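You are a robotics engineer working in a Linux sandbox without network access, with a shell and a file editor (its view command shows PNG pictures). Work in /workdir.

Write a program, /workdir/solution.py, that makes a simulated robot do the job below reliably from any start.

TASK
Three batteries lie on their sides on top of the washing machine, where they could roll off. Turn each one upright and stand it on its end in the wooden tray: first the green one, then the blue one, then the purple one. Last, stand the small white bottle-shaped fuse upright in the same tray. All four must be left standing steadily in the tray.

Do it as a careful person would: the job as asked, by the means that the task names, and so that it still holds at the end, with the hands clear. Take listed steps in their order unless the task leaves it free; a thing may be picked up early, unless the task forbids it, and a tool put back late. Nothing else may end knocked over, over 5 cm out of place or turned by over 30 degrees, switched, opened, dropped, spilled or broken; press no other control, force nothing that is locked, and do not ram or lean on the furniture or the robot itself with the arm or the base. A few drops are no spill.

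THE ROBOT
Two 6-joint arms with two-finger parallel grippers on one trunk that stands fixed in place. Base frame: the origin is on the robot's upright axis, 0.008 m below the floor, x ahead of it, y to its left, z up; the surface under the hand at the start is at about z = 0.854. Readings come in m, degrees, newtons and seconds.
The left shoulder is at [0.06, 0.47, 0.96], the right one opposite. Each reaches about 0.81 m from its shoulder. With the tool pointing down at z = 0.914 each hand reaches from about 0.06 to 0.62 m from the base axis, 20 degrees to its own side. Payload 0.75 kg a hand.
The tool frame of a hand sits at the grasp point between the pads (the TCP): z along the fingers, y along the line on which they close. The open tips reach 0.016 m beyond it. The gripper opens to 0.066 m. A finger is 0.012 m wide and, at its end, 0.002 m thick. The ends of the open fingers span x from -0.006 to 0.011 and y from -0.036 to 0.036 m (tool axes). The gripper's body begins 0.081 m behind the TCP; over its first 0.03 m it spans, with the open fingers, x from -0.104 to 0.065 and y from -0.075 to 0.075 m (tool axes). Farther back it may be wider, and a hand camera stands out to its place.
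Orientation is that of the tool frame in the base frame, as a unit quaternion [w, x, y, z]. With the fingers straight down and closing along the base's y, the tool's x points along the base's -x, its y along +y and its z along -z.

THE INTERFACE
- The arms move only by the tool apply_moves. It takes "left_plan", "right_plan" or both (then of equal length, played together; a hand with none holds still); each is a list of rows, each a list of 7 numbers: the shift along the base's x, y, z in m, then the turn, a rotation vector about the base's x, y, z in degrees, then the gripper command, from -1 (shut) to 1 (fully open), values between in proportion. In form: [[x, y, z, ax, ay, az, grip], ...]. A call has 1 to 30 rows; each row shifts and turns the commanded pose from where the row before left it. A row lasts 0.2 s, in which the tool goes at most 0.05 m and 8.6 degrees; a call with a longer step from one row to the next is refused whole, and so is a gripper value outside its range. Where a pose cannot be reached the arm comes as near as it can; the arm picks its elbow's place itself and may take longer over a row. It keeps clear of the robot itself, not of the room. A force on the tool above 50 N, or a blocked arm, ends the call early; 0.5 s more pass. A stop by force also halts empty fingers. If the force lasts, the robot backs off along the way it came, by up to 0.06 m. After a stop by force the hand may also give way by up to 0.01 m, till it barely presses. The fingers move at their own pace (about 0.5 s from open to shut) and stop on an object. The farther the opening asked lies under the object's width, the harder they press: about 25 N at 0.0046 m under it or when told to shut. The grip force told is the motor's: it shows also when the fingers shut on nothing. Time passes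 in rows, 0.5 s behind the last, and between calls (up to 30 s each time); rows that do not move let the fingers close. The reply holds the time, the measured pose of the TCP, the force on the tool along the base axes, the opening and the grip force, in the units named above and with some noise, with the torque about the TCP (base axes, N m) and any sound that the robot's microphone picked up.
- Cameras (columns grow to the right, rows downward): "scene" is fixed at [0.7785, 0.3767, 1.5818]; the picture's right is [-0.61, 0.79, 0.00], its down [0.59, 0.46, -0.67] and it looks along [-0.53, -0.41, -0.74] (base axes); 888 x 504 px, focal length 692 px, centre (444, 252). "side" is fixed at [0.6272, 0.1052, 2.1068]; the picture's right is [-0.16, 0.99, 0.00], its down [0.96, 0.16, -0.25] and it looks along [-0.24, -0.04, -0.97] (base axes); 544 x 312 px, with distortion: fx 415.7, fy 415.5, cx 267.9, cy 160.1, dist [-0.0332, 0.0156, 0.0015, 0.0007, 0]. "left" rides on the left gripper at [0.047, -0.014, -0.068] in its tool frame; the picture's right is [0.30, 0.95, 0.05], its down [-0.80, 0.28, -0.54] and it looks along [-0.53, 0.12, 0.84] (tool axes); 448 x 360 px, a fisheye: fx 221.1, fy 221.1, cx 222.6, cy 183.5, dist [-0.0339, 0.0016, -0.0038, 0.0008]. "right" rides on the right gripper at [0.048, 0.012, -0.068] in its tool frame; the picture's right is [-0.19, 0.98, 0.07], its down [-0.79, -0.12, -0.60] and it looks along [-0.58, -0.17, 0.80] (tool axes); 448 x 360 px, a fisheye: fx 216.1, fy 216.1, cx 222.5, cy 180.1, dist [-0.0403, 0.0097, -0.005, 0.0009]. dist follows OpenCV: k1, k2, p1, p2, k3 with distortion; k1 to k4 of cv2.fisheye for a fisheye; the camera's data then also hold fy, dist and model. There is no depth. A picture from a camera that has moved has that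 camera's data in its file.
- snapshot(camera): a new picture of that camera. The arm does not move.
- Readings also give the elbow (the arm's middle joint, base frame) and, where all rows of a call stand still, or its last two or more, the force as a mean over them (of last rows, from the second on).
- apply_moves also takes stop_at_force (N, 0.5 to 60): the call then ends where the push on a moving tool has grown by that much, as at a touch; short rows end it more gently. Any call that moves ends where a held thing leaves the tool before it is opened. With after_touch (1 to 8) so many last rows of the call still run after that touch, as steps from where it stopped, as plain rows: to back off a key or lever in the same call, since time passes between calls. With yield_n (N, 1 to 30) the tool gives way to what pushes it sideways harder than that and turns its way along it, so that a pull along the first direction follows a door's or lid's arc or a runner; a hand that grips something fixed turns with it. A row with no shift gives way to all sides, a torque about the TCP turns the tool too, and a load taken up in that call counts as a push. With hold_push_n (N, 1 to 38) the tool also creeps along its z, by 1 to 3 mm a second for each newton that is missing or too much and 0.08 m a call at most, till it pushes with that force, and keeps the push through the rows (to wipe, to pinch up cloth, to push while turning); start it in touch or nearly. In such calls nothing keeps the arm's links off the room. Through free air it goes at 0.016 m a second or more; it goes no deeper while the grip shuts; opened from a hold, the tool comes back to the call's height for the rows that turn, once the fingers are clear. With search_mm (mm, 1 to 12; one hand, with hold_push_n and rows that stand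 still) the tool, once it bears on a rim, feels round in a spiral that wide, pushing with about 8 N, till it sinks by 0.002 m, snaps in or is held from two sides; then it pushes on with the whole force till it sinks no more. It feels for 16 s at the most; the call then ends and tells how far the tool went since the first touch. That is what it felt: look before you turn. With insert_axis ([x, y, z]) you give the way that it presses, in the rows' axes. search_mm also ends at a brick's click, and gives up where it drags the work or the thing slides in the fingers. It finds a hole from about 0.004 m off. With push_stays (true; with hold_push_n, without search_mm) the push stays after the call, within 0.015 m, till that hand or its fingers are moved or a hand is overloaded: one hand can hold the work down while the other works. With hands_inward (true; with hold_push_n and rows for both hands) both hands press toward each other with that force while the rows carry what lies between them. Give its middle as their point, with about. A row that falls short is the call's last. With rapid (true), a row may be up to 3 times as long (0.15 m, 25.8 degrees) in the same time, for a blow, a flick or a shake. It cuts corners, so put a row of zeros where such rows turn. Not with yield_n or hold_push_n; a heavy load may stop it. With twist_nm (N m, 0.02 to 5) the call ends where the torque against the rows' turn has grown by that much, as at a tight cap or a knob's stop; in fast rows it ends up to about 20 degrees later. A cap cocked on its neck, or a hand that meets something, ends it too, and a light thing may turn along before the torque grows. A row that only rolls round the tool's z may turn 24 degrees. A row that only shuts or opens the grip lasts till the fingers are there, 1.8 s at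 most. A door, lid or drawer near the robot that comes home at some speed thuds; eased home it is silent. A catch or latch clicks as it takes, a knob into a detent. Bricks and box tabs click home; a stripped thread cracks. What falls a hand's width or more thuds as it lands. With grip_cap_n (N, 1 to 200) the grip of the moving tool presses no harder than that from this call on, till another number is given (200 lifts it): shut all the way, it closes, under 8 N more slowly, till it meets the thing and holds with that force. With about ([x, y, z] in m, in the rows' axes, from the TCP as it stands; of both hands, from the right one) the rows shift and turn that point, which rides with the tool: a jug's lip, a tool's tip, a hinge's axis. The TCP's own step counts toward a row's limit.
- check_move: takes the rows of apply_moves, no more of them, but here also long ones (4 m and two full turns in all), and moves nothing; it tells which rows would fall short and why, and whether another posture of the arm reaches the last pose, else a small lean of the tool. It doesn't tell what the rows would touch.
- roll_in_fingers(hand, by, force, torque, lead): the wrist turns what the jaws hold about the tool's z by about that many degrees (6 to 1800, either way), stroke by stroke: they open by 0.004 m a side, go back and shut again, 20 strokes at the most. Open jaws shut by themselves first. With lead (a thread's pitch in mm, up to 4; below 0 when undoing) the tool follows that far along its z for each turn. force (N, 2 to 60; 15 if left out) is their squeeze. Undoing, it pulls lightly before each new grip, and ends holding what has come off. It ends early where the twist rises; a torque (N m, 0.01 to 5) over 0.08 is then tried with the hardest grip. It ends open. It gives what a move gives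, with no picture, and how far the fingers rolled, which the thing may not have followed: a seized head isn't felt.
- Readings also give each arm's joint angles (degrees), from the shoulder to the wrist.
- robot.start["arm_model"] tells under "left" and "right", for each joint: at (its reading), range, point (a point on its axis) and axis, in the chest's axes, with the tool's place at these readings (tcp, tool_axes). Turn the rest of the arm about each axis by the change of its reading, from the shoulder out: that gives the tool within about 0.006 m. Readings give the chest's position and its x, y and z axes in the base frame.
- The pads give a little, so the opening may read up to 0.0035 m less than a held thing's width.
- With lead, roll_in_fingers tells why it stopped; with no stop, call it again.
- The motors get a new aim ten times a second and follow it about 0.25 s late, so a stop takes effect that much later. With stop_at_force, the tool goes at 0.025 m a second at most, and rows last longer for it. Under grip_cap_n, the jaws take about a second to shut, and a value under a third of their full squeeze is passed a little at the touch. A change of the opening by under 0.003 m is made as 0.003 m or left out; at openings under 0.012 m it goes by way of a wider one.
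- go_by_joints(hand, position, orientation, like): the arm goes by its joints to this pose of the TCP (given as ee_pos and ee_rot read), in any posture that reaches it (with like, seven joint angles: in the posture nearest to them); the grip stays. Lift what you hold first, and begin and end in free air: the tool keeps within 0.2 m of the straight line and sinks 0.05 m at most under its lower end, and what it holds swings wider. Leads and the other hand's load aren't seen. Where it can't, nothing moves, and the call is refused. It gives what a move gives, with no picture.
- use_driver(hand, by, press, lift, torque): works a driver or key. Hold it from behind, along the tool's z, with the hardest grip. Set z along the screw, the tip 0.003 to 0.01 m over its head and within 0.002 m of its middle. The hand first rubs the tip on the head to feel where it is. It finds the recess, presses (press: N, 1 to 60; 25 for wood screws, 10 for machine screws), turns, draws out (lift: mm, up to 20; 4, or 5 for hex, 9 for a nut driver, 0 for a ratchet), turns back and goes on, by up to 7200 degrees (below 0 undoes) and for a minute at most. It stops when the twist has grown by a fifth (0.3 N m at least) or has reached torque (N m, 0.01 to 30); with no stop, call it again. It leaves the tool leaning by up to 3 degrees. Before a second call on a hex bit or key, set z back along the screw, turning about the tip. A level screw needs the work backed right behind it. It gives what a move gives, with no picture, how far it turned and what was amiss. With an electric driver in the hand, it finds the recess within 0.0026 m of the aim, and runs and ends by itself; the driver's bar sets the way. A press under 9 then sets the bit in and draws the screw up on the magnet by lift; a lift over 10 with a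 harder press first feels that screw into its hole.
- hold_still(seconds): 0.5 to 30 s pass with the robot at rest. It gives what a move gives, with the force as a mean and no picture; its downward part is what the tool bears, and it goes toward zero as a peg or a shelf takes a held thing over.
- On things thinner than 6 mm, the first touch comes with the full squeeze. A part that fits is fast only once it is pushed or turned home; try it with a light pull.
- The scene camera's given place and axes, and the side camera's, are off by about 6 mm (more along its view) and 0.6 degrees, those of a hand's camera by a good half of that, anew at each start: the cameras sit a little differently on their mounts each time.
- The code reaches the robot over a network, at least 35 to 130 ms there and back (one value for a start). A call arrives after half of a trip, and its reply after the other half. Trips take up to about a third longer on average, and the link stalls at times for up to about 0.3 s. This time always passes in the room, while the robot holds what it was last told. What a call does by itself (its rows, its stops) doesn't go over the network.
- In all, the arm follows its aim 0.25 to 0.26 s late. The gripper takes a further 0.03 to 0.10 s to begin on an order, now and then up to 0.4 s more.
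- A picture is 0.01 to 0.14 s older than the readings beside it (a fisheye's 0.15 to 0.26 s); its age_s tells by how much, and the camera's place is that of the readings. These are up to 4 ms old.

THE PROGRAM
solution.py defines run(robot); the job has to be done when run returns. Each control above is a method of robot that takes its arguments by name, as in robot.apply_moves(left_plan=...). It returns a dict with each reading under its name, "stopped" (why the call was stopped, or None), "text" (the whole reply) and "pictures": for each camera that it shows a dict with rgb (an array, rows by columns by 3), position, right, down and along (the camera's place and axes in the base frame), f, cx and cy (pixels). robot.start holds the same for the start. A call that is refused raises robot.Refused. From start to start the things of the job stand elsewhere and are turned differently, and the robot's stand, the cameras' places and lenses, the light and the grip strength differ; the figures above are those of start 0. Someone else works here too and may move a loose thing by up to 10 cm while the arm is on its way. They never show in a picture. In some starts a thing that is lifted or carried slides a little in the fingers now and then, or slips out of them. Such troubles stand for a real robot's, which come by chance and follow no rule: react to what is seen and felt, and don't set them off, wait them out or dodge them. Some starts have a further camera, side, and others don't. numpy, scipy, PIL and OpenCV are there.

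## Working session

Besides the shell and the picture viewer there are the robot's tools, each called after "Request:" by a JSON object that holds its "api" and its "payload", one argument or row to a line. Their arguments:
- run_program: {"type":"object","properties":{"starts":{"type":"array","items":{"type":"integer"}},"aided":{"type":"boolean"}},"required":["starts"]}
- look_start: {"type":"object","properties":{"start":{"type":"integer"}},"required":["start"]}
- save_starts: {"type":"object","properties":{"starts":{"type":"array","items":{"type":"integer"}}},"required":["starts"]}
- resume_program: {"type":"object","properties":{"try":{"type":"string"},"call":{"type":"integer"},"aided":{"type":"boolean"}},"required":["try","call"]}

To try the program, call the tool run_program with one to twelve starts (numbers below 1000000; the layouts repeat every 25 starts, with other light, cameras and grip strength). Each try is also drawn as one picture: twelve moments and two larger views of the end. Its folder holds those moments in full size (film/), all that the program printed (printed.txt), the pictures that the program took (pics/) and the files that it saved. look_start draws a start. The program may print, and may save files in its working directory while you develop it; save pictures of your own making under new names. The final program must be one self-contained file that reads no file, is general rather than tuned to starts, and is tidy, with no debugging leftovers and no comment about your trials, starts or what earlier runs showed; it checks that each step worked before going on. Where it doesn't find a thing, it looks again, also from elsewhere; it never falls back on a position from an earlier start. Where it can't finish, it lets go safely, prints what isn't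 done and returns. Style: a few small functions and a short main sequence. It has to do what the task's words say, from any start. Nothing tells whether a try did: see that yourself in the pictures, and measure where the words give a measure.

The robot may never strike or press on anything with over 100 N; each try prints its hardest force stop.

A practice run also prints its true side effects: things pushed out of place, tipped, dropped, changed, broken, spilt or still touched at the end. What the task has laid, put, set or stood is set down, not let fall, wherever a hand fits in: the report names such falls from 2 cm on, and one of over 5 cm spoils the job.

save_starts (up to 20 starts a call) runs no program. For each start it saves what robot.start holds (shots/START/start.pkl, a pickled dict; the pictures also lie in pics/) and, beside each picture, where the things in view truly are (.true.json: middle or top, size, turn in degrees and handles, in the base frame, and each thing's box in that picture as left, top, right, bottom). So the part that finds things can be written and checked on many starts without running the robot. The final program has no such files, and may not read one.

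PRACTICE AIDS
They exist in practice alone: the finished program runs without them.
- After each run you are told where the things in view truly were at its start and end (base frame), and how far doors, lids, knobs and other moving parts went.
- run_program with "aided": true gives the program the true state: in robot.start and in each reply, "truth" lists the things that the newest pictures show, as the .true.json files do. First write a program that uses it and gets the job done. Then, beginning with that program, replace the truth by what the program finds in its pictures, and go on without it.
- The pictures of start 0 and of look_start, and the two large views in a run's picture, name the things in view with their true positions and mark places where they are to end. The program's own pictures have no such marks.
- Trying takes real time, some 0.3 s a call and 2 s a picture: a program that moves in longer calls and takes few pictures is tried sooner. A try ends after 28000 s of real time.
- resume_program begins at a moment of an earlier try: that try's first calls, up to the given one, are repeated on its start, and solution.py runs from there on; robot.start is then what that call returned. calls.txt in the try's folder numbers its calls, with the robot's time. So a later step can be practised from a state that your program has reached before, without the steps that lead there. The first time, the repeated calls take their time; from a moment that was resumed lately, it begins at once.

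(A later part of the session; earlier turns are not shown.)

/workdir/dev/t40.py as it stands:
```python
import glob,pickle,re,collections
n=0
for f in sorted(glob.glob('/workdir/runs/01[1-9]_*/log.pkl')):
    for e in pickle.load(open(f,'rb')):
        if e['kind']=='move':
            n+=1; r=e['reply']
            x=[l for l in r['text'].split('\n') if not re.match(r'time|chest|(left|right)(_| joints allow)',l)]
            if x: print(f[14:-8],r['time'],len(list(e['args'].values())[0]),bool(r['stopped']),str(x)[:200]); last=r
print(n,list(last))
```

Request:
{"api": "run_program", "payload": {
  "starts": [201,209,210,211,212,213,214,215,216,217,228,253]
}}

```text
start 201: the program ran to its end; ended at 164 s after 64 calls; force stops 0; side effects: none; picture: runs/021_start201/film.png
truly, at the start (base frame, m): rechargeable cell middle [0.45, 0.246, 0.862], turned 90.0 degrees; peg tray top [0.547, 0.039, 0.859], turned -109.0 degrees; rechargeable cell middle [0.381, 0.039, 0.862], turned 158.0 degrees; rechargeable cell middle [0.438, 0.168, 0.862], turned -156.0 degrees; bottle fuse middle [0.495, -0.097, 0.876], turned 126.0 degrees; washing machine power button middle [0.289, -0.159, 0.809], slid to -0.0 (shut 0.0, open 0.003); washing machine start button middle [0.286, -0.199, 0.809], slid to -0.0 (shut 0.0, open 0.003); washing machine program dial middle [0.299, 0.073, 0.806], turned to -24.0 degrees (shut -120.0, open 120.0); soap drawer middle [0.414, 0.247, 0.787], slid to 0.0 (shut 0.0, open 0.19); peg tray middle [0.547, 0.039, 0.867], turned -109.0 degrees; beaker middle [0.673, 0.27, 0.902], turned 40.0 degrees
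truly, at the end (base frame, m): rechargeable cell middle [0.535, 0.282, 0.862], turned 92.0 degrees; peg tray top [0.547, 0.039, 0.859], turned -109.0 degrees; rechargeable cell middle [0.381, 0.039, 0.862], turned 158.0 degrees; rechargeable cell middle [0.438, 0.168, 0.862], turned -156.0 degrees; bottle fuse middle [0.495, -0.097, 0.876], turned 126.0 degrees; washing machine start button middle [0.286, -0.199, 0.809], slid to -0.0 (shut 0.0, open 0.003); washing machine power button middle [0.289, -0.159, 0.809], slid to -0.0 (shut 0.0, open 0.003); soap drawer middle [0.414, 0.247, 0.787], slid to 0.0 (shut 0.0, open 0.19); dryer water tank middle [0.408, -0.458, 0.798], turned -94.0 degrees; washing machine program dial middle [0.299, 0.073, 0.806], turned to -24.0 degrees (shut -120.0, open 120.0); peg tray middle [0.547, 0.039, 0.867], turned -109.0 degrees; beaker middle [0.673, 0.27, 0.902], turned 40.0 degrees; tumble dryer program dial middle [0.233, -0.655, 0.803], turned to -100.0 degrees (shut -100.0, open 100.0)
truly, parts that move: washing machine power button slides from 0 (shut) to 3 (open) mm: -0 at the start, -0 to -0 on the way, -0 at the end; washing machine start button slides from 0 (shut) to 3 (open) mm: -0 at the start, -0 to -0 on the way, -0 at the end; washing machine program dial turns from -120 (shut) to 120 (open) degrees: -24 at the start, -24 to -24 on the way, -24 at the end; soap drawer slides from 0 (shut) to 190 (open) mm: 0 at the start, 0 to 0 on the way, 0 at the end; tumble dryer program dial turns from -100 (shut) to 100 (open) degrees: -100 at the start, -100 to -100 on the way, -100 at the end
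Setback - green: isn't where it was seen before
Setback - green: no hand can bring it to the tray
Setback - green: no hand can bring it to the tray
Setback - green: no hand can bring it to the tray
Setback - green: no hand can bring it to the tray
Setback - green: no hand can bring it to the tray
Setback - green: no hand can bring it to the tray
Not done: green, blue, purple, fuse

start 209: the program ran to its end; ended at 301 s after 181 calls; force stops 0; side effects: none; picture: runs/021_start209/film.png
truly, at the start (base frame, m): rechargeable cell middle [0.41, 0.24, 0.846], turned -147.0 degrees; peg tray top [0.515, 0.126, 0.842], turned -75.0 degrees; rechargeable cell middle [0.343, 0.039, 0.846], turned -5.0 degrees; rechargeable cell middle [0.401, 0.353, 0.846], turned -130.0 degrees; bottle fuse middle [0.353, -0.022, 0.86], turned -61.0 degrees; washing machine power button middle [0.263, -0.109, 0.793], slid to -0.0 (shut 0.0, open 0.003); washing machine program dial middle [0.237, 0.122, 0.79], turned to -24.0 degrees (shut -120.0, open 120.0); washing machine start button middle [0.266, -0.148, 0.793], slid to -0.0 (shut 0.0, open 0.003); peg tray middle [0.515, 0.126, 0.851], turned -75.0 degrees; soap drawer middle [0.324, 0.312, 0.771], slid to 0.0 (shut 0.0, open 0.19); gel for burns tube middle [0.586, 0.339, 0.895], turned -52.0 degrees
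truly, at the end (base frame, m): rechargeable cell middle [0.576, 0.113, 0.867], turned 89.0 degrees; peg tray top [0.516, 0.126, 0.842], turned -75.0 degrees; rechargeable cell middle [0.567, 0.171, 0.867], turned 120.0 degrees; rechargeable cell middle [0.509, 0.157, 0.867], turned 8.0 degrees; bottle fuse middle [0.524, 0.097, 0.864], turned -110.0 degrees; soap drawer middle [0.324, 0.312, 0.771], slid to 0.0 (shut 0.0, open 0.19); washing machine start button middle [0.266, -0.148, 0.793], slid to -0.0 (shut 0.0, open 0.003); dryer water tank middle [0.427, -0.385, 0.782], turned -85.0 degrees; washing machine power button middle [0.263, -0.109, 0.793], slid to -0.0 (shut 0.0, open 0.003); washing machine program dial middle [0.237, 0.122, 0.79], turned to -24.0 degrees (shut -120.0, open 120.0); gel for burns tube middle [0.586, 0.339, 0.895], turned -52.0 degrees; peg tray middle [0.516, 0.126, 0.851], turned -75.0 degrees; tumble dryer program dial middle [0.285, -0.607, 0.787], turned to -100.0 degrees (shut -100.0, open 100.0)
truly, parts that move: washing machine power button slides from 0 (shut) to 3 (open) mm: -0 at the start, -0 to -0 on the way, -0 at the end; washing machine program dial turns from -120 (shut) to 120 (open) degrees: -24 at the start, -24 to -24 on the way, -24 at the end; washing machine start button slides from 0 (shut) to 3 (open) mm: -0 at the start, -0 to -0 on the way, -0 at the end; soap drawer slides from 0 (shut) to 190 (open) mm: 0 at the start, 0 to 0 on the way, 0 at the end; tumble dryer program dial turns from -100 (shut) to 100 (open) degrees: -100 at the start, -100 to -100 on the way, -100 at the end; washing machine door turns from 0 (shut) to 125 (open) degrees: 0 at the start, 0 to 0 on the way, 0 at the end

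start 210: the program ran to its end; ended at 331 s after 195 calls; force stops 0; side effects: none; picture: runs/021_start210/film.png
truly, at the start (base frame, m): rechargeable cell middle [0.409, 0.053, 0.856], turned -108.0 degrees; peg tray top [0.545, -0.029, 0.852], turned -98.0 degrees; rechargeable cell middle [0.422, -0.111, 0.856], turned 109.0 degrees; rechargeable cell middle [0.394, 0.194, 0.856], turned 59.0 degrees; bottle fuse middle [0.405, -0.072, 0.869], turned -141.0 degrees; washing machine program dial middle [0.297, 0.018, 0.799], turned to -24.0 degrees (shut -120.0, open 120.0); dryer water tank middle [0.376, -0.518, 0.791], turned -97.0 degrees; soap drawer middle [0.422, 0.185, 0.781], slid to 0.0 (shut 0.0, open 0.19); peg tray middle [0.545, -0.029, 0.861], turned -98.0 degrees; washing machine start button middle [0.269, -0.253, 0.802], slid to -0.0 (shut 0.0, open 0.003); artificial blossom tree middle [0.465, -0.618, 1.475], turned -96.0 degrees; washing machine power button middle [0.274, -0.213, 0.802], slid to -0.0 (shut 0.0, open 0.003); tumble dryer program dial middle [0.19, -0.705, 0.796], turned to -100.0 degrees (shut -100.0, open 100.0)
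truly, at the end (base frame, m): rechargeable cell middle [0.607, -0.006, 0.877], turned 117.0 degrees; peg tray top [0.545, -0.029, 0.852], turned -98.0 degrees; rechargeable cell middle [0.6, -0.069, 0.877], turned 149.0 degrees; rechargeable cell middle [0.55, 0.002, 0.877], turned 9.0 degrees; bottle fuse middle [0.542, -0.058, 0.873], turned -58.0 degrees; washing machine start button middle [0.269, -0.253, 0.802], slid to -0.0 (shut 0.0, open 0.003); washing machine power button middle [0.274, -0.213, 0.802], slid to -0.0 (shut 0.0, open 0.003); soap drawer middle [0.422, 0.185, 0.781], slid to 0.0 (shut 0.0, open 0.19); dryer water tank middle [0.376, -0.518, 0.791], turned -97.0 degrees; washing machine program dial middle [0.297, 0.018, 0.799], turned to -24.0 degrees (shut -120.0, open 120.0); peg tray middle [0.545, -0.029, 0.861], turned -98.0 degrees
truly, parts that move: washing machine program dial turns from -120 (shut) to 120 (open) degrees: -24 at the start, -24 to -24 on the way, -24 at the end; soap drawer slides from 0 (shut) to 190 (open) mm: 0 at the start, 0 to 0 on the way, 0 at the end; washing machine start button slides from 0 (shut) to 3 (open) mm: -0 at the start, -0 to -0 on the way, -0 at the end; washing machine power button slides from 0 (shut) to 3 (open) mm: -0 at the start, -0 to -0 on the way, -0 at the end; tumble dryer program dial turns from -100 (shut) to 100 (open) degrees: -100 at the start, -100 to -100 on the way, -100 at the end; washing machine door turns from 0 (shut) to 125 (open) degrees: 0 at the start, 0 to 0 on the way, 0 at the end
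Setback - green: isn't where it was seen before

start 211: the program ran to its end; ended at 271 s after 165 calls; force stops 0; side effects: none; picture: runs/021_start211/film.png
truly, at the start (base frame, m): rechargeable cell middle [0.357, 0.28, 0.853], turned 157.0 degrees; peg tray top [0.535, 0.075, 0.849], turned -68.0 degrees; rechargeable cell middle [0.371, 0.079, 0.853], turned -136.0 degrees; rechargeable cell middle [0.393, 0.198, 0.853], turned -165.0 degrees; bottle fuse middle [0.365, -0.017, 0.867], turned -50.0 degrees; washing machine power button middle [0.286, -0.162, 0.8], slid to -0.0 (shut 0.0, open 0.003); washing machine program dial middle [0.267, 0.069, 0.797], turned to -24.0 degrees (shut -120.0, open 120.0); washing machine start button middle [0.288, -0.202, 0.8], slid to -0.0 (shut 0.0, open 0.003); soap drawer middle [0.36, 0.256, 0.778], slid to 0.0 (shut 0.0, open 0.19); peg tray middle [0.535, 0.075, 0.858], turned -68.0 degrees; lid middle [0.778, 0.232, 1.035], turned -133.0 degrees
truly, at the end (base frame, m): rechargeable cell middle [0.599, 0.069, 0.874], turned -49.0 degrees; peg tray top [0.536, 0.075, 0.849], turned -68.0 degrees; rechargeable cell middle [0.582, 0.128, 0.874], turned 30.0 degrees; rechargeable cell middle [0.527, 0.101, 0.874], turned 20.0 degrees; bottle fuse middle [0.548, 0.048, 0.871], turned -100.0 degrees; washing machine start button middle [0.288, -0.202, 0.8], slid to -0.0 (shut 0.0, open 0.003); washing machine power button middle [0.286, -0.162, 0.8], slid to -0.0 (shut 0.0, open 0.003); soap drawer middle [0.36, 0.256, 0.778], slid to 0.0 (shut 0.0, open 0.19); dryer water tank middle [0.441, -0.444, 0.789], turned -87.0 degrees; washing machine program dial middle [0.267,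 0.069, 0.797], turned to -24.0 degrees (shut -120.0, open 120.0); peg tray middle [0.536, 0.075, 0.858], turned -68.0 degrees; tumble dryer program dial middle [0.292, -0.661, 0.794], turned to -100.0 degrees (shut -100.0, open 100.0)
truly, parts that move: washing machine power button slides from 0 (shut) to 3 (open) mm: -0 at the start, -0 to -0 on the way, -0 at the end; washing machine program dial turns from -120 (shut) to 120 (open) degrees: -24 at the start, -24 to -24 on the way, -24 at the end; washing machine start button slides from 0 (shut) to 3 (open) mm: -0 at the start, -0 to -0 on the way, -0 at the end; soap drawer slides from 0 (shut) to 190 (open) mm: 0 at the start, 0 to 0 on the way, 0 at the end; tumble dryer program dial turns from -100 (shut) to 100 (open) degrees: -100 at the start, -100 to -100 on the way, -100 at the end; washing machine door turns from 0 (shut) to 125 (open) degrees: 0 at the start, 0 to 0 on the way, 0 at the end
Setback - green: isn't where it was seen before

start 212: the program ran to its end; ended at 245 s after 158 calls; force stops 0; side effects: none; picture: runs/021_start212/film.png
truly, at the start (base frame, m): rechargeable cell middle [0.449, 0.298, 0.862], turned 179.0 degrees; peg tray top [0.536, 0.061, 0.858], turned -83.0 degrees; recycling stand middle [-2.022, -1.594, 0.358], turned -87.0 degrees; rechargeable cell middle [0.384, 0.216, 0.862], turned 78.0 degrees; rechargeable cell middle [0.366, -0.071, 0.862], turned -136.0 degrees; bottle fuse middle [0.564, -0.09, 0.875], turned -95.0 degrees; soap drawer middle [0.377, 0.246, 0.787], slid to 0.0 (shut 0.0, open 0.19); washing machine program dial middle [0.283, 0.06, 0.805], turned to -24.0 degrees (shut -120.0, open 120.0); washing machine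 power button middle [0.3, -0.172, 0.808], slid to -0.0 (shut 0.0, open 0.003); peg tray middle [0.536, 0.061, 0.867], turned -83.0 degrees; washing machine start button middle [0.301, -0.212, 0.808], slid to -0.0 (shut 0.0, open 0.003)
truly, at the end (base frame, m): rechargeable cell middle [0.598, 0.037, 0.883], turned 50.0 degrees; peg tray top [0.536, 0.061, 0.858], turned -83.0 degrees; recycling stand middle [-2.022, -1.594, 0.358], turned -87.0 degrees; rechargeable cell middle [0.592, 0.098, 0.883], turned 20.0 degrees; rechargeable cell middle [0.532, 0.093, 0.883], turned 9.0 degrees; bottle fuse middle [0.478, 0.024, 0.879], turned -104.0 degrees; washing machine start button middle [0.301, -0.212, 0.808], slid to -0.0 (shut 0.0, open 0.003); washing machine power button middle [0.3, -0.172, 0.808], slid to -0.0 (shut 0.0, open 0.003); soap drawer middle [0.377, 0.246, 0.787], slid to 0.0 (shut 0.0, open 0.19); dryer water tank middle [0.453, -0.454, 0.797], turned -87.0 degrees; washing machine program dial middle [0.283, 0.06, 0.805], turned to -24.0 degrees (shut -120.0, open 120.0); peg tray middle [0.536, 0.061, 0.867], turned -83.0 degrees; tumble dryer program dial middle [0.302, -0.67, 0.802], turned to -100.0 degrees (shut -100.0, open 100.0)
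truly, parts that move: soap drawer slides from 0 (shut) to 190 (open) mm: 0 at the start, 0 to 0 on the way, 0 at the end; washing machine program dial turns from -120 (shut) to 120 (open) degrees: -24 at the start, -24 to -24 on the way, -24 at the end; washing machine power button slides from 0 (shut) to 3 (open) mm: -0 at the start, -0 to -0 on the way, -0 at the end; washing machine start button slides from 0 (shut) to 3 (open) mm: -0 at the start, -0 to -0 on the way, -0 at the end; tumble dryer program dial turns from -100 (shut) to 100 (open) degrees: -100 at the start, -100 to -100 on the way, -100 at the end; washing machine door turns from 0 (shut) to 125 (open) degrees: 0 at the start, 0 to 0 on the way, 0 at the end

start 213: the program ran to its end; ended at 262 s after 167 calls; force stops 0; side effects: none; picture: runs/021_start213/film.png
truly, at the start (base frame, m): rechargeable cell middle [0.437, -0.046, 0.859], turned 38.0 degrees; peg tray top [0.608, 0.047, 0.855], turned -92.0 degrees; recycling stand middle [-2.166, -1.257, 0.355], turned -94.0 degrees; rechargeable cell middle [0.419, 0.293, 0.859], turned 100.0 degrees; rechargeable cell middle [0.452, 0.121, 0.859], turned -144.0 degrees; bottle fuse middle [0.564, -0.045, 0.872], turned -100.0 degrees; washing machine power button middle [0.322, -0.151, 0.805], slid to -0.0 (shut 0.0, open 0.003); washing machine program dial middle [0.335, 0.08, 0.802], turned to -24.0 degrees (shut -120.0, open 120.0); washing machine start button middle [0.319, -0.191, 0.805], slid to -0.0 (shut 0.0, open 0.003); soap drawer middle [0.454, 0.253, 0.784], slid to 0.0 (shut 0.0, open 0.19); peg tray middle [0.608, 0.047, 0.864], turned -92.0 degrees; dryer water tank middle [0.437, -0.452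, 0.794], turned -95.0 degrees; beaker middle [0.704, 0.275, 0.899], turned -78.0 degrees
truly, at the end (base frame, m): rechargeable cell middle [0.604, 0.015, 0.88], turned 120.0 degrees; peg tray top [0.608, 0.046, 0.855], turned -91.0 degrees; recycling stand middle [-2.166, -1.257, 0.355], turned -94.0 degrees; rechargeable cell middle [0.606, 0.08, 0.88], turned 20.0 degrees; rechargeable cell middle [0.548, 0.079, 0.88], turned 100.0 degrees; bottle fuse middle [0.546, 0.016, 0.876], turned -138.0 degrees; washing machine start button middle [0.319, -0.191, 0.805], slid to -0.0 (shut 0.0, open 0.003); washing machine power button middle [0.322, -0.151, 0.805], slid to -0.0 (shut 0.0, open 0.003); soap drawer middle [0.454, 0.253, 0.784], slid to 0.0 (shut 0.0, open 0.19); dryer water tank middle [0.437, -0.452, 0.794], turned -95.0 degrees; washing machine program dial middle [0.335, 0.08, 0.802], turned to -24.0 degrees (shut -120.0, open 120.0); tumble dryer program dial middle [0.259, -0.646, 0.799], turned to -100.0 degrees (shut -100.0, open 100.0)
truly, parts that move: washing machine power button slides from 0 (shut) to 3 (open) mm: -0 at the start, -0 to -0 on the way, -0 at the end; washing machine program dial turns from -120 (shut) to 120 (open) degrees: -24 at the start, -24 to -24 on the way, -24 at the end; washing machine start button slides from 0 (shut) to 3 (open) mm: -0 at the start, -0 to -0 on the way, -0 at the end; soap drawer slides from 0 (shut) to 190 (open) mm: 0 at the start, 0 to 0 on the way, 0 at the end; tumble dryer program dial turns from -100 (shut) to 100 (open) degrees: -100 at the start, -100 to -100 on the way, -100 at the end; washing machine door turns from 0 (shut) to 125 (open) degrees: 0 at the start, 0 to 0 on the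 way, 0 at the end
Setback - the right hand was held up while closing in

start 214: the program ran to its end; ended at 262 s after 166 calls; force stops 0; side effects: none; picture: runs/021_start214/film.png
truly, at the start (base frame, m): rechargeable cell middle [0.392, -0.156, 0.855], turned 111.0 degrees; peg tray top [0.541, -0.043, 0.852], turned -91.0 degrees; recycling stand middle [-2.234, -1.306, 0.352], turned -95.0 degrees; rechargeable cell middle [0.47, 0.075, 0.855], turned 170.0 degrees; rechargeable cell middle [0.469, 0.203, 0.855], turned -81.0 degrees; bottle fuse middle [0.496, -0.163, 0.869], turned 26.0 degrees; washing machine power button middle [0.267, -0.23, 0.802], slid to -0.0 (shut 0.0, open 0.003); soap drawer middle [0.404, 0.172, 0.78], slid to 0.0 (shut 0.0, open 0.19); washing machine program dial middle [0.284, 0.001, 0.799], turned to -24.0 degrees (shut -120.0, open 120.0); washing machine start button middle [0.263, -0.27, 0.802], slid to -0.0 (shut 0.0, open 0.003); peg tray middle [0.541, -0.043, 0.861], turned -91.0 degrees; beaker middle [0.744, 0.151, 0.896], turned 178.0 degrees
truly, at the end (base frame, m): rechargeable cell middle [0.601, -0.014, 0.877], turned 101.0 degrees; peg tray top [0.541, -0.043, 0.852], turned -91.0 degrees; recycling stand middle [-2.234, -1.306, 0.352], turned -95.0 degrees; rechargeable cell middle [0.541, -0.009, 0.877], turned -101.0 degrees; rechargeable cell middle [0.481, -0.009, 0.877], turned 0.0 degrees; bottle fuse middle [0.539, -0.076, 0.873], turned 29.0 degrees; washing machine start button middle [0.263, -0.27, 0.802], slid to -0.0 (shut 0.0, open 0.003); washing machine power button middle [0.267, -0.23, 0.802], slid to -0.0 (shut 0.0, open 0.003); soap drawer middle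 [0.404, 0.172, 0.78], slid to 0.0 (shut 0.0, open 0.19); dryer water tank middle [0.379, -0.532, 0.791], turned -95.0 degrees; washing machine program dial middle [0.284, 0.001, 0.799], turned to -24.0 degrees (shut -120.0, open 120.0); peg tray middle [0.541, -0.043, 0.861], turned -91.0 degrees
truly, parts that move: washing machine power button slides from 0 (shut) to 3 (open) mm: -0 at the start, -0 to -0 on the way, -0 at the end; soap drawer slides from 0 (shut) to 190 (open) mm: 0 at the start, 0 to 0 on the way, 0 at the end; washing machine program dial turns from -120 (shut) to 120 (open) degrees: -24 at the start, -24 to -24 on the way, -24 at the end; washing machine start button slides from 0 (shut) to 3 (open) mm: -0 at the start, -0 to -0 on the way, -0 at the end; washing machine door turns from 0 (shut) to 125 (open) degrees: 0 at the start, 0 to 0 on the way, 0 at the end
Setback - blue: isn't where it was seen before

start 215: the program ran to its end; ended at 278 s after 173 calls; force stops 0; side effects: none; picture: runs/021_start215/film.png
truly, at the start (base frame, m): rechargeable cell middle [0.385, 0.178, 0.86], turned 53.0 degrees; peg tray top [0.561, 0.083, 0.856], turned -94.0 degrees; rechargeable cell middle [0.397, 0.05, 0.86], turned -172.0 degrees; rechargeable cell middle [0.375, 0.253, 0.86], turned 57.0 degrees; bottle fuse middle [0.432, -0.107, 0.874], turned -158.0 degrees; washing machine power button middle [0.307, -0.136, 0.807], slid to -0.0 (shut 0.0, open 0.003); washing machine start button middle [0.306, -0.176, 0.807], slid to -0.0 (shut 0.0, open 0.003); washing machine program dial middle [0.304, 0.096, 0.804], turned to -24.0 degrees (shut -120.0, open 120.0); peg tray middle [0.561, 0.083, 0.865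], turned -94.0 degrees; soap drawer middle [0.41, 0.277, 0.785], slid to 0.0 (shut 0.0, open 0.19); box of plasters middle [0.647, 0.304, 0.905], turned -30.0 degrees; dryer water tank middle [0.443, -0.427, 0.796], turned -91.0 degrees; lid middle [0.771, -0.134, 0.968], turned 162.0 degrees; stain powder tub middle [0.771, -0.134, 0.911], turned 162.0 degrees
truly, at the end (base frame, m): rechargeable cell middle [0.617, 0.05, 0.881], turned -160.0 degrees; peg tray top [0.561, 0.083, 0.856], turned -94.0 degrees; rechargeable cell middle [0.623, 0.11, 0.881], turned 101.0 degrees; rechargeable cell middle [0.502, 0.117, 0.881], turned 100.0 degrees; bottle fuse middle [0.559, 0.053, 0.878], turned 177.0 degrees; washing machine start button middle [0.306, -0.176, 0.807], slid to -0.0 (shut 0.0, open 0.003); washing machine power button middle [0.307, -0.136, 0.807], slid to -0.0 (shut 0.0, open 0.003); soap drawer middle [0.41, 0.277, 0.785], slid to 0.0 (shut 0.0, open 0.19); dryer water tank middle [0.443, -0.427, 0.796], turned -91.0 degrees; washing machine program dial middle [0.304, 0.096, 0.804], turned to -24.0 degrees (shut -120.0, open 120.0); box of plasters middle [0.647, 0.304, 0.905], turned -30.0 degrees; peg tray middle [0.561, 0.083, 0.865], turned -94.0 degrees
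truly, parts that move: washing machine power button slides from 0 (shut) to 3 (open) mm: -0 at the start, -0 to -0 on the way, -0 at the end; washing machine start button slides from 0 (shut) to 3 (open) mm: -0 at the start, -0 to -0 on the way, -0 at the end; washing machine program dial turns from -120 (shut) to 120 (open) degrees: -24 at the start, -24 to -24 on the way, -24 at the end; soap drawer slides from 0 (shut) to 190 (open) mm: 0 at the start, 0 to 0 on the way, 0 at the end; tumble dryer program dial turns from -100 (shut) to 100 (open) degrees: -100 at the start, -100 to -100 on the way, -100 at the end; washing machine door turns from 0 (shut) to 125 (open) degrees: 0 at the start, 0 to 0 on the way, 0 at the end
Setback - green: isn't where it was seen before
Setback - green: has slid in the fingers

start 216: the program ran to its end; ended at 317 s after 185 calls; force stops 0; side effects: none; picture: runs/021_start216/film.png
truly, at the start (base frame, m): rechargeable cell middle [0.38, 0.285, 0.856], turned -114.0 degrees; peg tray top [0.548, 0.091, 0.853], turned -75.0 degrees; rechargeable cell middle [0.386, -0.053, 0.856], turned 130.0 degrees; rechargeable cell middle [0.372, 0.165, 0.856], turned -56.0 degrees; bottle fuse middle [0.514, -0.03, 0.87], turned -128.0 degrees; washing machine power button middle [0.312, -0.137, 0.803], slid to -0.0 (shut 0.0, open 0.003); washing machine start button middle [0.315, -0.177, 0.803], slid to -0.0 (shut 0.0, open 0.003); washing machine program dial middle [0.29, 0.094, 0.8], turned to -24.0 degrees (shut -120.0, open 120.0); peg tray middle [0.548, 0.091, 0.862], turned -75.0 degrees; soap drawer middle [0.381, 0.282, 0.781], slid to 0.0 (shut 0.0, open 0.19); lid middle [0.752, -0.093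, 1.039], turned 18.0 degrees; dryer water tank middle [0.455, -0.423, 0.792], turned -88.0 degrees; furniture polish can middle [0.752, -0.093, 0.947], turned 18.0 degrees
truly, at the end (base frame, m): rechargeable cell middle [0.613, 0.079, 0.878], turned 80.0 degrees; peg tray top [0.548, 0.09, 0.853], turned -75.0 degrees; rechargeable cell middle [0.599, 0.134, 0.878], turned 21.0 degrees; rechargeable cell middle [0.543, 0.12, 0.878], turned 21.0 degrees; bottle fuse middle [0.554, 0.063, 0.874], turned -134.0 degrees; washing machine start button middle [0.315, -0.177, 0.803], slid to -0.0 (shut 0.0, open 0.003); soap drawer middle [0.381, 0.282, 0.781], slid to 0.0 (shut 0.0, open 0.19); washing machine power button middle [0.312, -0.137, 0.803], slid to -0.0 (shut 0.0, open 0.003); dryer water tank middle [0.455, -0.423, 0.792], turned -88.0 degrees; washing machine program dial middle [0.29, 0.094, 0.8], turned to -24.0 degrees (shut -120.0, open 120.0); peg tray middle [0.548, 0.09, 0.862], turned -75.0 degrees; tumble dryer program dial middle [0.325, -0.636, 0.797], turned to -100.0 degrees (shut -100.0, open 100.0)
truly, parts that move: washing machine power button slides from 0 (shut) to 3 (open) mm: -0 at the start, -0 to -0 on the way, -0 at the end; washing machine start button slides from 0 (shut) to 3 (open) mm: -0 at the start, -0 to -0 on the way, -0 at the end; washing machine program dial turns from -120 (shut) to 120 (open) degrees: -24 at the start, -24 to -24 on the way, -24 at the end; soap drawer slides from 0 (shut) to 190 (open) mm: 0 at the start, 0 to 0 on the way, 0 at the end; tumble dryer program dial turns from -100 (shut) to 100 (open) degrees: -100 at the start, -100 to -100 on the way, -100 at the end; washing machine door turns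 from 0 (shut) to 125 (open) degrees: 0 at the start, 0 to 0 on the way, 0 at the end

start 217: the program ran to its end; ended at 173 s after 119 calls; force stops 0; side effects: none; picture: runs/021_start217/film.png
truly, at the start (base frame, m): rechargeable cell middle [0.39, 0.11, 0.845], turned -175.0 degrees; peg tray top [0.594, 0.041, 0.841], turned -100.0 degrees; rechargeable cell middle [0.459, 0.294, 0.845], turned -70.0 degrees; rechargeable cell middle [0.448, 0.084, 0.845], turned 149.0 degrees; bottle fuse middle [0.436, -0.036, 0.859], turned -114.0 degrees; lid middle [0.625, 0.238, 1.027], turned 120.0 degrees; washing machine program dial middle [0.322, 0.097, 0.789], turned to -24.0 degrees (shut -120.0, open 120.0); soap drawer middle [0.446, 0.265, 0.77], slid to 0.0 (shut 0.0, open 0.19); furniture polish can middle [0.625, 0.238, 0.935], turned 120.0 degrees; washing machine power button middle [0.302, -0.134, 0.792], slid to -0.0 (shut 0.0, open 0.003); washing machine start button middle [0.297, -0.174, 0.792], slid to -0.0 (shut 0.0, open 0.003); peg tray middle [0.594, 0.041, 0.85], turned -100.0 degrees
truly, at the end (base frame, m): rechargeable cell middle [0.646, -0.001, 0.849], turned -172.0 degrees; peg tray top [0.594, 0.04, 0.841], turned -101.0 degrees; rechargeable cell middle [0.459, 0.294, 0.845], turned -70.0 degrees; rechargeable cell middle [0.448, 0.084, 0.845], turned 149.0 degrees; bottle fuse middle [0.436, -0.036, 0.859], turned -114.0 degrees; lid middle [0.625, 0.238, 1.027], turned 120.0 degrees; furniture polish can middle [0.625, 0.238, 0.935], turned 120.0 degrees; peg tray middle [0.594, 0.04, 0.85], turned -101.0 degrees; washing machine start button middle [0.297, -0.174, 0.792], slid to -0.0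 (shut 0.0, open 0.003); washing machine power button middle [0.302, -0.134, 0.792], slid to -0.0 (shut 0.0, open 0.003); dryer water tank middle [0.407, -0.438, 0.781], turned -97.0 degrees; soap drawer middle [0.446, 0.265, 0.77], slid to 0.0 (shut 0.0, open 0.19); beaker middle [0.844, 0.097, 0.885], turned -132.0 degrees; washing machine program dial middle [0.322, 0.097, 0.789], turned to -24.0 degrees (shut -120.0, open 120.0); lid middle [0.781, -0.147, 1.027], turned -156.0 degrees; furniture polish can middle [0.781, -0.147, 0.935], turned -156.0 degrees
truly, parts that move: washing machine program dial turns from -120 (shut) to 120 (open) degrees: -24 at the start, -24 to -24 on the way, -24 at the end; soap drawer slides from 0 (shut) to 190 (open) mm: 0 at the start, 0 to 0 on the way, 0 at the end; washing machine power button slides from 0 (shut) to 3 (open) mm: -0 at the start, -0 to -0 on the way, -0 at the end; washing machine start button slides from 0 (shut) to 3 (open) mm: -0 at the start, -0 to -0 on the way, -0 at the end; tumble dryer program dial turns from -100 (shut) to 100 (open) degrees: -100 at the start, -100 to -100 on the way, -100 at the end; washing machine door turns from 0 (shut) to 125 (open) degrees: 0 at the start, 0 to 0 on the way, 0 at the end
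Setback - green: isn't where it was seen before
Setback - left arm: out of reach
Setback - the left hand was held up while on its way
Setback - the left hand was held up while closing in
Setback - left arm: stopped in row 8 (left hand): the arm was blocked; the commanded pose is now the measured one
Setback - left arm: out of reach
Setback - left arm: out of reach
Setback - left arm: out of reach
Setback - left arm: out of reach
Setback - left arm: out of reach
Not done: green, blue, purple, fuse

start 228: the program ran to its end; ended at 368 s after 229 calls; force stops 0; side effects: none; picture: runs/021_start228/film.png
truly, at the start (base frame, m): rechargeable cell middle [0.498, -0.192, 0.853], turned 96.0 degrees; peg tray top [0.66, -0.081, 0.849], turned -109.0 degrees; rechargeable cell middle [0.466, 0.017, 0.853], turned 88.0 degrees; rechargeable cell middle [0.511, 0.191, 0.853], turned 163.0 degrees; bottle fuse middle [0.625, -0.183, 0.866], turned -128.0 degrees; washing machine power button middle [0.369, -0.262, 0.799], slid to -0.0 (shut 0.0, open 0.003); washing machine program dial middle [0.391, -0.031, 0.796], turned to -24.0 degrees (shut -120.0, open 120.0); washing machine start button middle [0.364, -0.302, 0.799], slid to -0.0 (shut 0.0, open 0.003); peg tray middle [0.66, -0.081, 0.858], turned -109.0 degrees; soap drawer middle [0.515, 0.137, 0.778], slid to 0.0 (shut 0.0, open 0.19)
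truly, at the end (base frame, m): rechargeable cell middle [0.65, -0.112, 0.874], turned 100.0 degrees; peg tray top [0.66, -0.081, 0.849], turned -109.0 degrees; rechargeable cell middle [0.593, -0.091, 0.874], turned 170.0 degrees; rechargeable cell middle [0.611, -0.033, 0.874], turned 60.0 degrees; bottle fuse middle [0.706, -0.129, 0.87], turned -148.0 degrees; washing machine start button middle [0.364, -0.302, 0.799], slid to -0.0 (shut 0.0, open 0.003); washing machine power button middle [0.369, -0.262, 0.799], slid to -0.0 (shut 0.0, open 0.003); washing machine program dial middle [0.391, -0.031, 0.796], turned to -24.0 degrees (shut -120.0, open 120.0); dryer water tank middle [0.473, -0.566, 0.788], turned -97.0 degrees; soap drawer middle [0.515, 0.137, 0.778], slid to 0.0 (shut 0.0, open 0.19)
truly, parts that move: washing machine power button slides from 0 (shut) to 3 (open) mm: -0 at the start, -0 to -0 on the way, -0 at the end; washing machine program dial turns from -120 (shut) to 120 (open) degrees: -24 at the start, -24 to -24 on the way, -24 at the end; washing machine start button slides from 0 (shut) to 3 (open) mm: -0 at the start, -0 to -0 on the way, -0 at the end; soap drawer slides from 0 (shut) to 190 (open) mm: 0 at the start, 0 to 0 on the way, 0 at the end; washing machine door turns from 0 (shut) to 125 (open) degrees: 0 at the start, 0 to 0 on the way, 0 at the end
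Setback - fuse: isn't where it was seen before

start 253: the program ran to its end; ended at 435 s after 258 calls; force stops 0; side effects: none; picture: runs/021_start253/film.png
truly, at the start (base frame, m): rechargeable cell middle [0.498, -0.192, 0.853], turned 96.0 degrees; peg tray top [0.66, -0.081, 0.849], turned -109.0 degrees; rechargeable cell middle [0.466, 0.017, 0.853], turned 88.0 degrees; rechargeable cell middle [0.511, 0.191, 0.853], turned 163.0 degrees; bottle fuse middle [0.625, -0.183, 0.866], turned -128.0 degrees; tumble dryer program dial middle [0.287, -0.754, 0.793], turned to -100.0 degrees (shut -100.0, open 100.0); washing machine program dial middle [0.391, -0.031, 0.796], turned to -24.0 degrees (shut -120.0, open 120.0); dryer water tank middle [0.473, -0.566, 0.788], turned -97.0 degrees; tumble dryer start button middle [0.266, -0.983, 0.799], slid to -0.0 (shut 0.0, open 0.003); artificial blossom tree middle [0.562, -0.666, 1.472], turned -96.0 degrees; soap drawer middle [0.515, 0.137, 0.778], slid to 0.0 (shut 0.0, open 0.19); washing machine power button middle [0.369, -0.262, 0.799], slid to -0.0 (shut 0.0, open 0.003)
truly, at the end (base frame, m): rechargeable cell middle [0.649, -0.11, 0.874], turned -20.0 degrees; peg tray top [0.66, -0.081, 0.849], turned -109.0 degrees; rechargeable cell middle [0.611, -0.034, 0.874], turned 111.0 degrees; rechargeable cell middle [0.593, -0.092, 0.874], turned 160.0 degrees; bottle fuse middle [0.708, -0.13, 0.87], turned -162.0 degrees; washing machine start button middle [0.364, -0.302, 0.799], slid to -0.0 (shut 0.0, open 0.003); washing machine power button middle [0.369, -0.262, 0.799], slid to -0.0 (shut 0.0, open 0.003); washing machine program dial middle [0.391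, -0.031, 0.796], turned to -24.0 degrees (shut -120.0, open 120.0); soap drawer middle [0.515, 0.137, 0.778], slid to 0.0 (shut 0.0, open 0.19); dryer water tank middle [0.473, -0.566, 0.788], turned -97.0 degrees
truly, parts that move: tumble dryer program dial turns from -100 (shut) to 100 (open) degrees: -100 at the start, -100 to -100 on the way, -100 at the end; washing machine program dial turns from -120 (shut) to 120 (open) degrees: -24 at the start, -24 to -24 on the way, -24 at the end; tumble dryer start button slides from 0 (shut) to 3 (open) mm: -0 at the start, -0 to -0 on the way, -0 at the end; soap drawer slides from 0 (shut) to 190 (open) mm: 0 at the start, 0 to 0 on the way, 0 at the end; washing machine power button slides from 0 (shut) to 3 (open) mm: -0 at the start, -0 to -0 on the way, -0 at the end; washing machine start button slides from 0 (shut) to 3 (open) mm: -0 at the start, -0 to -0 on the way, -0 at the end; washing machine door turns from 0 (shut) to 125 (open) degrees: 0 at the start, 0 to 0 on the way, 0 at the end; washing machine drum shell turns from 0 (shut) to 120 (open) degrees: 0 at the start, 0 to 0 on the way, 0 at the end
Setback - green: isn't where it was seen before
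```

```bash
cd /workdir; f=runs/021_start217/trace.txt; n=$(grep -n ">>" $f | head -1 | cut -d: -f1); sed -n "$((n+4)),\$p" $f | grep -v "survey\|offsets\|check_others$" | cut -c1-200 | head -90; cd dev; sed -i 's/01\[1-9\]_\*/021_*/; s/^print(n,list.*//; s/str(x)\[:200\]/r["left_joint angles"],str(x)[:230]/' t40.py; python3 t40.py
```

```text
SURVEY top 838.5 tray [593.9 40.5] 170U s0.0 green [402.6 153.5] 95 s0.9 blue [463.2 295.2] -160 s4.1 purple [444.8 78.9] 58 s6.4 fuse [436.4 -36.6] -9U s0.0 missing [] clutter 215 spots 51
MOVE green left cost 10 tilt -42 -> [658.0 59.0]T open 27
    travel level max 175
    pick/travel l rows 23 err [-2.1 2.8 -2.9] [1.3 1.2 -0.4]
#25 t=91 left pick fin 31/32 fin 16/21
#27 t=91 side pick/check_others gre 42/48(+1.4+1.0)
    pick/settle l rows 5 err [0.2 0.5 0.5] [0.3 -0.4 0.1]
#28 t=95 left pick gre 42/48(+0.6+1.0)
    pick/settle l rows 3 err [-0.7 0.5 -0.8] [-0.4 -0.0 0.2]
    pick/settle l rows 1 err [-0.9 0.8 -0.6] [0.2 0.4 -0.2]
    gap 13.4
#29 t=100 left check_load gre 29/30
    in hand [12.1 -0.1 21.4] pivot -132.6 skew 0.2 gap 13.4 at [401.5 153.0 844.6] tilt 89.2
    set_down/travel/rise_to l rows 5 err [0.1 -0.6 -0.7] [0.2 0.1 -0.4]
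    travel level max 154
>> Setback - left arm: out of reach
SURVEY top 838.6 tray [594.4 40.4] 170U s0.0 green [623.3 70.3] 32U s2.6 blue [463.3 295.0] -160 s4.4 purple [445.1 79.0] 58 s7.5 fuse [436.6 -36.8] -13U s0.0 missing [] clutter 213 spots 51
#34 t=108 left check_load gre 29/31
    in hand [12.0 -0.1 21.4] pivot -131.4 skew 0.3 gap 13.4 at [623.4 70.2 996.0] tilt 21.0
    travel level max 141
    set_down/travel l rows 9 err [10.6 -7.9 48.4] [-0.8 -0.2 -1.4]
>> Setback - the left hand was held up while on its way
SURVEY top 838.6 tray [594.2 40.2] 170U s0.0 green [671.8 45.1] 97U s2.6 blue [463.6 295.0] -160 s4.7 purple [445.2 78.8] 58 s8.2 fuse [436.6 -37.0] -18U s0.0 missing [] clutter 213 spots 51
#39 t=116 left check_load gre 30/31 gre 30/31
    in hand [12.0 0.1 22.6] pivot -134.1 skew 0.1 gap 13.3 at [672.7 44.8 959.4] tilt 3.4
    travel level max 112
    set_down/travel l rows 4 err [7.3 -5.4 6.5] [1.2 1.2 -0.1]
#40 t=121 left set_down/check_load gre 31/32
    in hand [12.0 0.1 22.8] pivot -134.1 skew 0.0 gap 13.3 at [665.5 54.2 925.6] tilt 1.7 tra 71/74
    set_down/settle l rows 10 err [12.2 -7.4 45.9] [0.3 0.3 0.3]
    set_down/settle l rows 6 err [12.2 -7.4 45.9] [0.3 0.3 0.3]
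    set_down/settle l rows 6 err [12.2 -7.4 45.9] [0.3 0.3 0.3]
>> Setback - the left hand was held up while closing in
SURVEY top 838.6 tray [594.1 40.5] 170U s0.0 green [670.5 51.9] -59U s2.6 blue [463.4 295.0] -160 s5.1 purple [445.0 78.9] 58 s9.0 fuse [436.3 -36.8] -23U s0.0 missing [] clutter 213 spots 51
#47 t=129 left check_load gre 31/32
    in hand [11.8 0.2 23.0] pivot -133.7 skew -0.1 gap 13.3 at [670.7 51.8 921.2] tilt 0.8
    travel level max 115
    set_down/travel l rows 6 err [12.5 -7.9 2.1] [0.6 0.5 0.2]
#48 t=135 left set_down/check_load gre 30/32
    in hand [11.8 0.2 23.2] pivot -133.4 skew -0.1 gap 13.3 at [670.9 51.8 921.2] tilt 1.1 tra 72/73
    set_down/settle l rows 10 err [12.8 -8.1 45.9] [0.8 0.7 0.2]
    !! ['stops so far: 1', 'stopped in row 8 (left hand): the arm was blocked; the commanded pose is now the measured one']
>> Setback - left arm: stopped in row 8 (left hand): the arm was blocked; the commanded pose is now the measured one
SURVEY top 838.6 tray [594.2 40.4] 170U s0.0 green [671.0 51.6] -50U s2.6 blue [463.5 295.0] -160 s5.4 purple [445.1 78.9] 58 s9.7 fuse [436.6 -37.0] -24U s0.0 missing [] clutter 213 spots 51
#55 t=141 left check_load gre 30/33 gre 30/31 gre 30/32
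    in hand [11.4 0.2 23.4] pivot -129.7 skew 0.0 gap 13.3 at [671.3 51.5 921.3] tilt 4.7
    travel level max 96
    !! ['stops so far: 1']
>> Setback - left arm: out of reach
SURVEY top 838.6 tray [594.0 40.1] 170U s0.0 green [669.3 52.6] -33U s2.6 blue [463.4 294.8] -160 s5.6 purple [445.0 78.7] 58 s10.5 fuse [436.4 -37.1] -25U s0.0 missing [] clutter 213 spots 51
#60 t=147 left check_load gre 31/32
    in hand [11.4 0.3 23.4] pivot -130.1 skew -0.0 gap 13.3 at [669.4 52.6 941.9] tilt 3.0
    travel level max 83
    !! ['stops so far: 1']
>> Setback - left arm: out of reach
SURVEY top 838.6 tray [593.9 39.8] 170U s0.0 green [669.3 52.3] -35U s2.6 blue [463.3 294.6] -160 s5.7 purple [444.9 78.6] 58 s11.2 fuse [436.4 -37.3] -26U s0.0 missing [] clutter 213 spots 51
#65 t=151 left check_load gre 30/32
    in hand [11.2 0.3 23.7] pivot -130.1 skew -0.1 gap 13.3 at [669.5 52.2 942.5] tilt 3.0
    travel level max 83
    !! ['stops so far: 1']
>> Setback - left arm: out of reach
SURVEY top 838.6 tray [593.8 39.6] 170U s0.0 green [669.3 52.0] -37U s2.6 blue [463.2 294.5] -160 s5.8 purple [444.8 78.5] 58 s12.0 fuse [436.2 -37.4] -27U s0.0 missing [] clutter 213 spots 51
#70 t=155 left check_load gre 30/32
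    in hand [11.2 0.4 23.9] pivot -130.7 skew -0.1 gap 13.3 at [669.5 52.0 942.2] tilt 2.5
    travel level max 83
    !! ['stops so far: 1']
>> Setback - left arm: out of reach
SURVEY top 838.6 tray [593.7 39.4] 170U s0.0 green [669.4 51.8] -41U s2.6 blue [463.3 294.4] -160 s5.9 purple [444.8 78.4] 58 s12.7 fuse [436.1 -37.5] -27U s0.0 missing [] clutter 213 spots 51
#75 t=159 left check_load gre 30/32
    in hand [11.2 0.4 24.2] pivot -131.2 skew -0.2 gap 13.3 at [669.5 51.7 942.0] tilt 2.0
    travel level max 83
    !! ['stops so far: 1']
>> Setback - left arm: out of reach
    travel level max 153
    !! ['stops so far: 1']
    !! ['heard: thud', 'stops so far: 1']
    travel level max 173
    !! ['stops so far: 2', 'stopped in row 20 (left hand): the arm was blocked; the commanded pose is now the measured one']
    !! ['stops so far: 2']
>> Not done: green, blue, purple, fuse
021_start217 108.5 30 False [34.3, 56.4, 0.0, 13.9, 3.3, 70.3, 21.6] ['left hand out of reach, approached as far as the arm can: row 25 (row 25: the arm is stretched; short by 0.012 m and 7.0 degrees)']
021_start217 141.3 8 True [36.2, 71.4, 0.0, 1.9, -5.9, 60.0, 8.5] ['stops so far: 1', 'stopped in row 8 (left hand): the arm was blocked; the commanded pose is now the measured one']
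021_start217 146.7 9 False [37.6, 69.0, 0.0, 3.5, -11.4, 60.6, 15.1] ['left hand out of reach, approached as far as the arm can: row 6 (row 6: joint 2, 3 at its end (1 is at the shoulder); short by 0.018 m and 0.0 degrees)', 'stops so far: 1']
021_start217 151.0 3 False [37.6, 69.1, 0.0, 3.1, -11.4, 60.7, 15.1] ['left hand out of reach, approached as far as the arm can: row 1 (row 1: joint 2, 3 at its end (1 is at the shoulder); short by 0.024 m and 5.0 degrees)', 'stops so far: 1']
021_start217 155.3 3 False [37.6, 69.1, 0.0, 3.1, -11.4, 60.7, 15.1] ['left hand out of reach, approached as far as the arm can: row 1 (row 1: joint 2, 3 at its end (1 is at the shoulder); short by 0.022 m and 5.0 degrees)', 'stops so far: 1']
021_start217 159.4 3 False [37.6, 69.1, 0.0, 3.1, -11.4, 60.7, 15.1] ['left hand out of reach, approached as far as the arm can: row 1 (row 1: joint 2, 3 at its end (1 is at the shoulder); short by 0.025 m and 5.0 degrees)', 'stops so far: 1']
021_start217 163.2 3 False [37.6, 69.1, 0.0, 3.1, -11.4, 60.7, 15.1] ['left hand out of reach, approached as far as the arm can: row 1 (row 1: joint 2, 3 at its end (1 is at the shoulder); short by 0.024 m and 5.0 degrees)', 'stops so far: 1']
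021_start217 165.1 29 False [35.5, 64.0, 0.0, 4.2, 0.4, 75.6, 33.7] ['left hand out of reach, approached as far as the arm can: row 6 (row 6: joint 3 at its end (1 is at the shoulder); short by 0.007 m and 3.0 degrees)', 'stops so far: 1']
021_start217 166.4 3 False [35.5, 64.0, 0.0, 3.9, 0.5, 75.6, 33.7] ['heard: thud', 'stops so far: 1']
021_start217 171.6 20 True [33.1, 57.7, 0.0, 1.8, 5.6, 105.0, 14.4] ['stops so far: 2', 'stopped in row 20 (left hand): the arm was blocked; the commanded pose is now the measured one']
021_start217 172.8 3 False [33.1, 57.7, 0.0, 1.8, 5.6, 105.0, 14.4] ['stops so far: 2']
```

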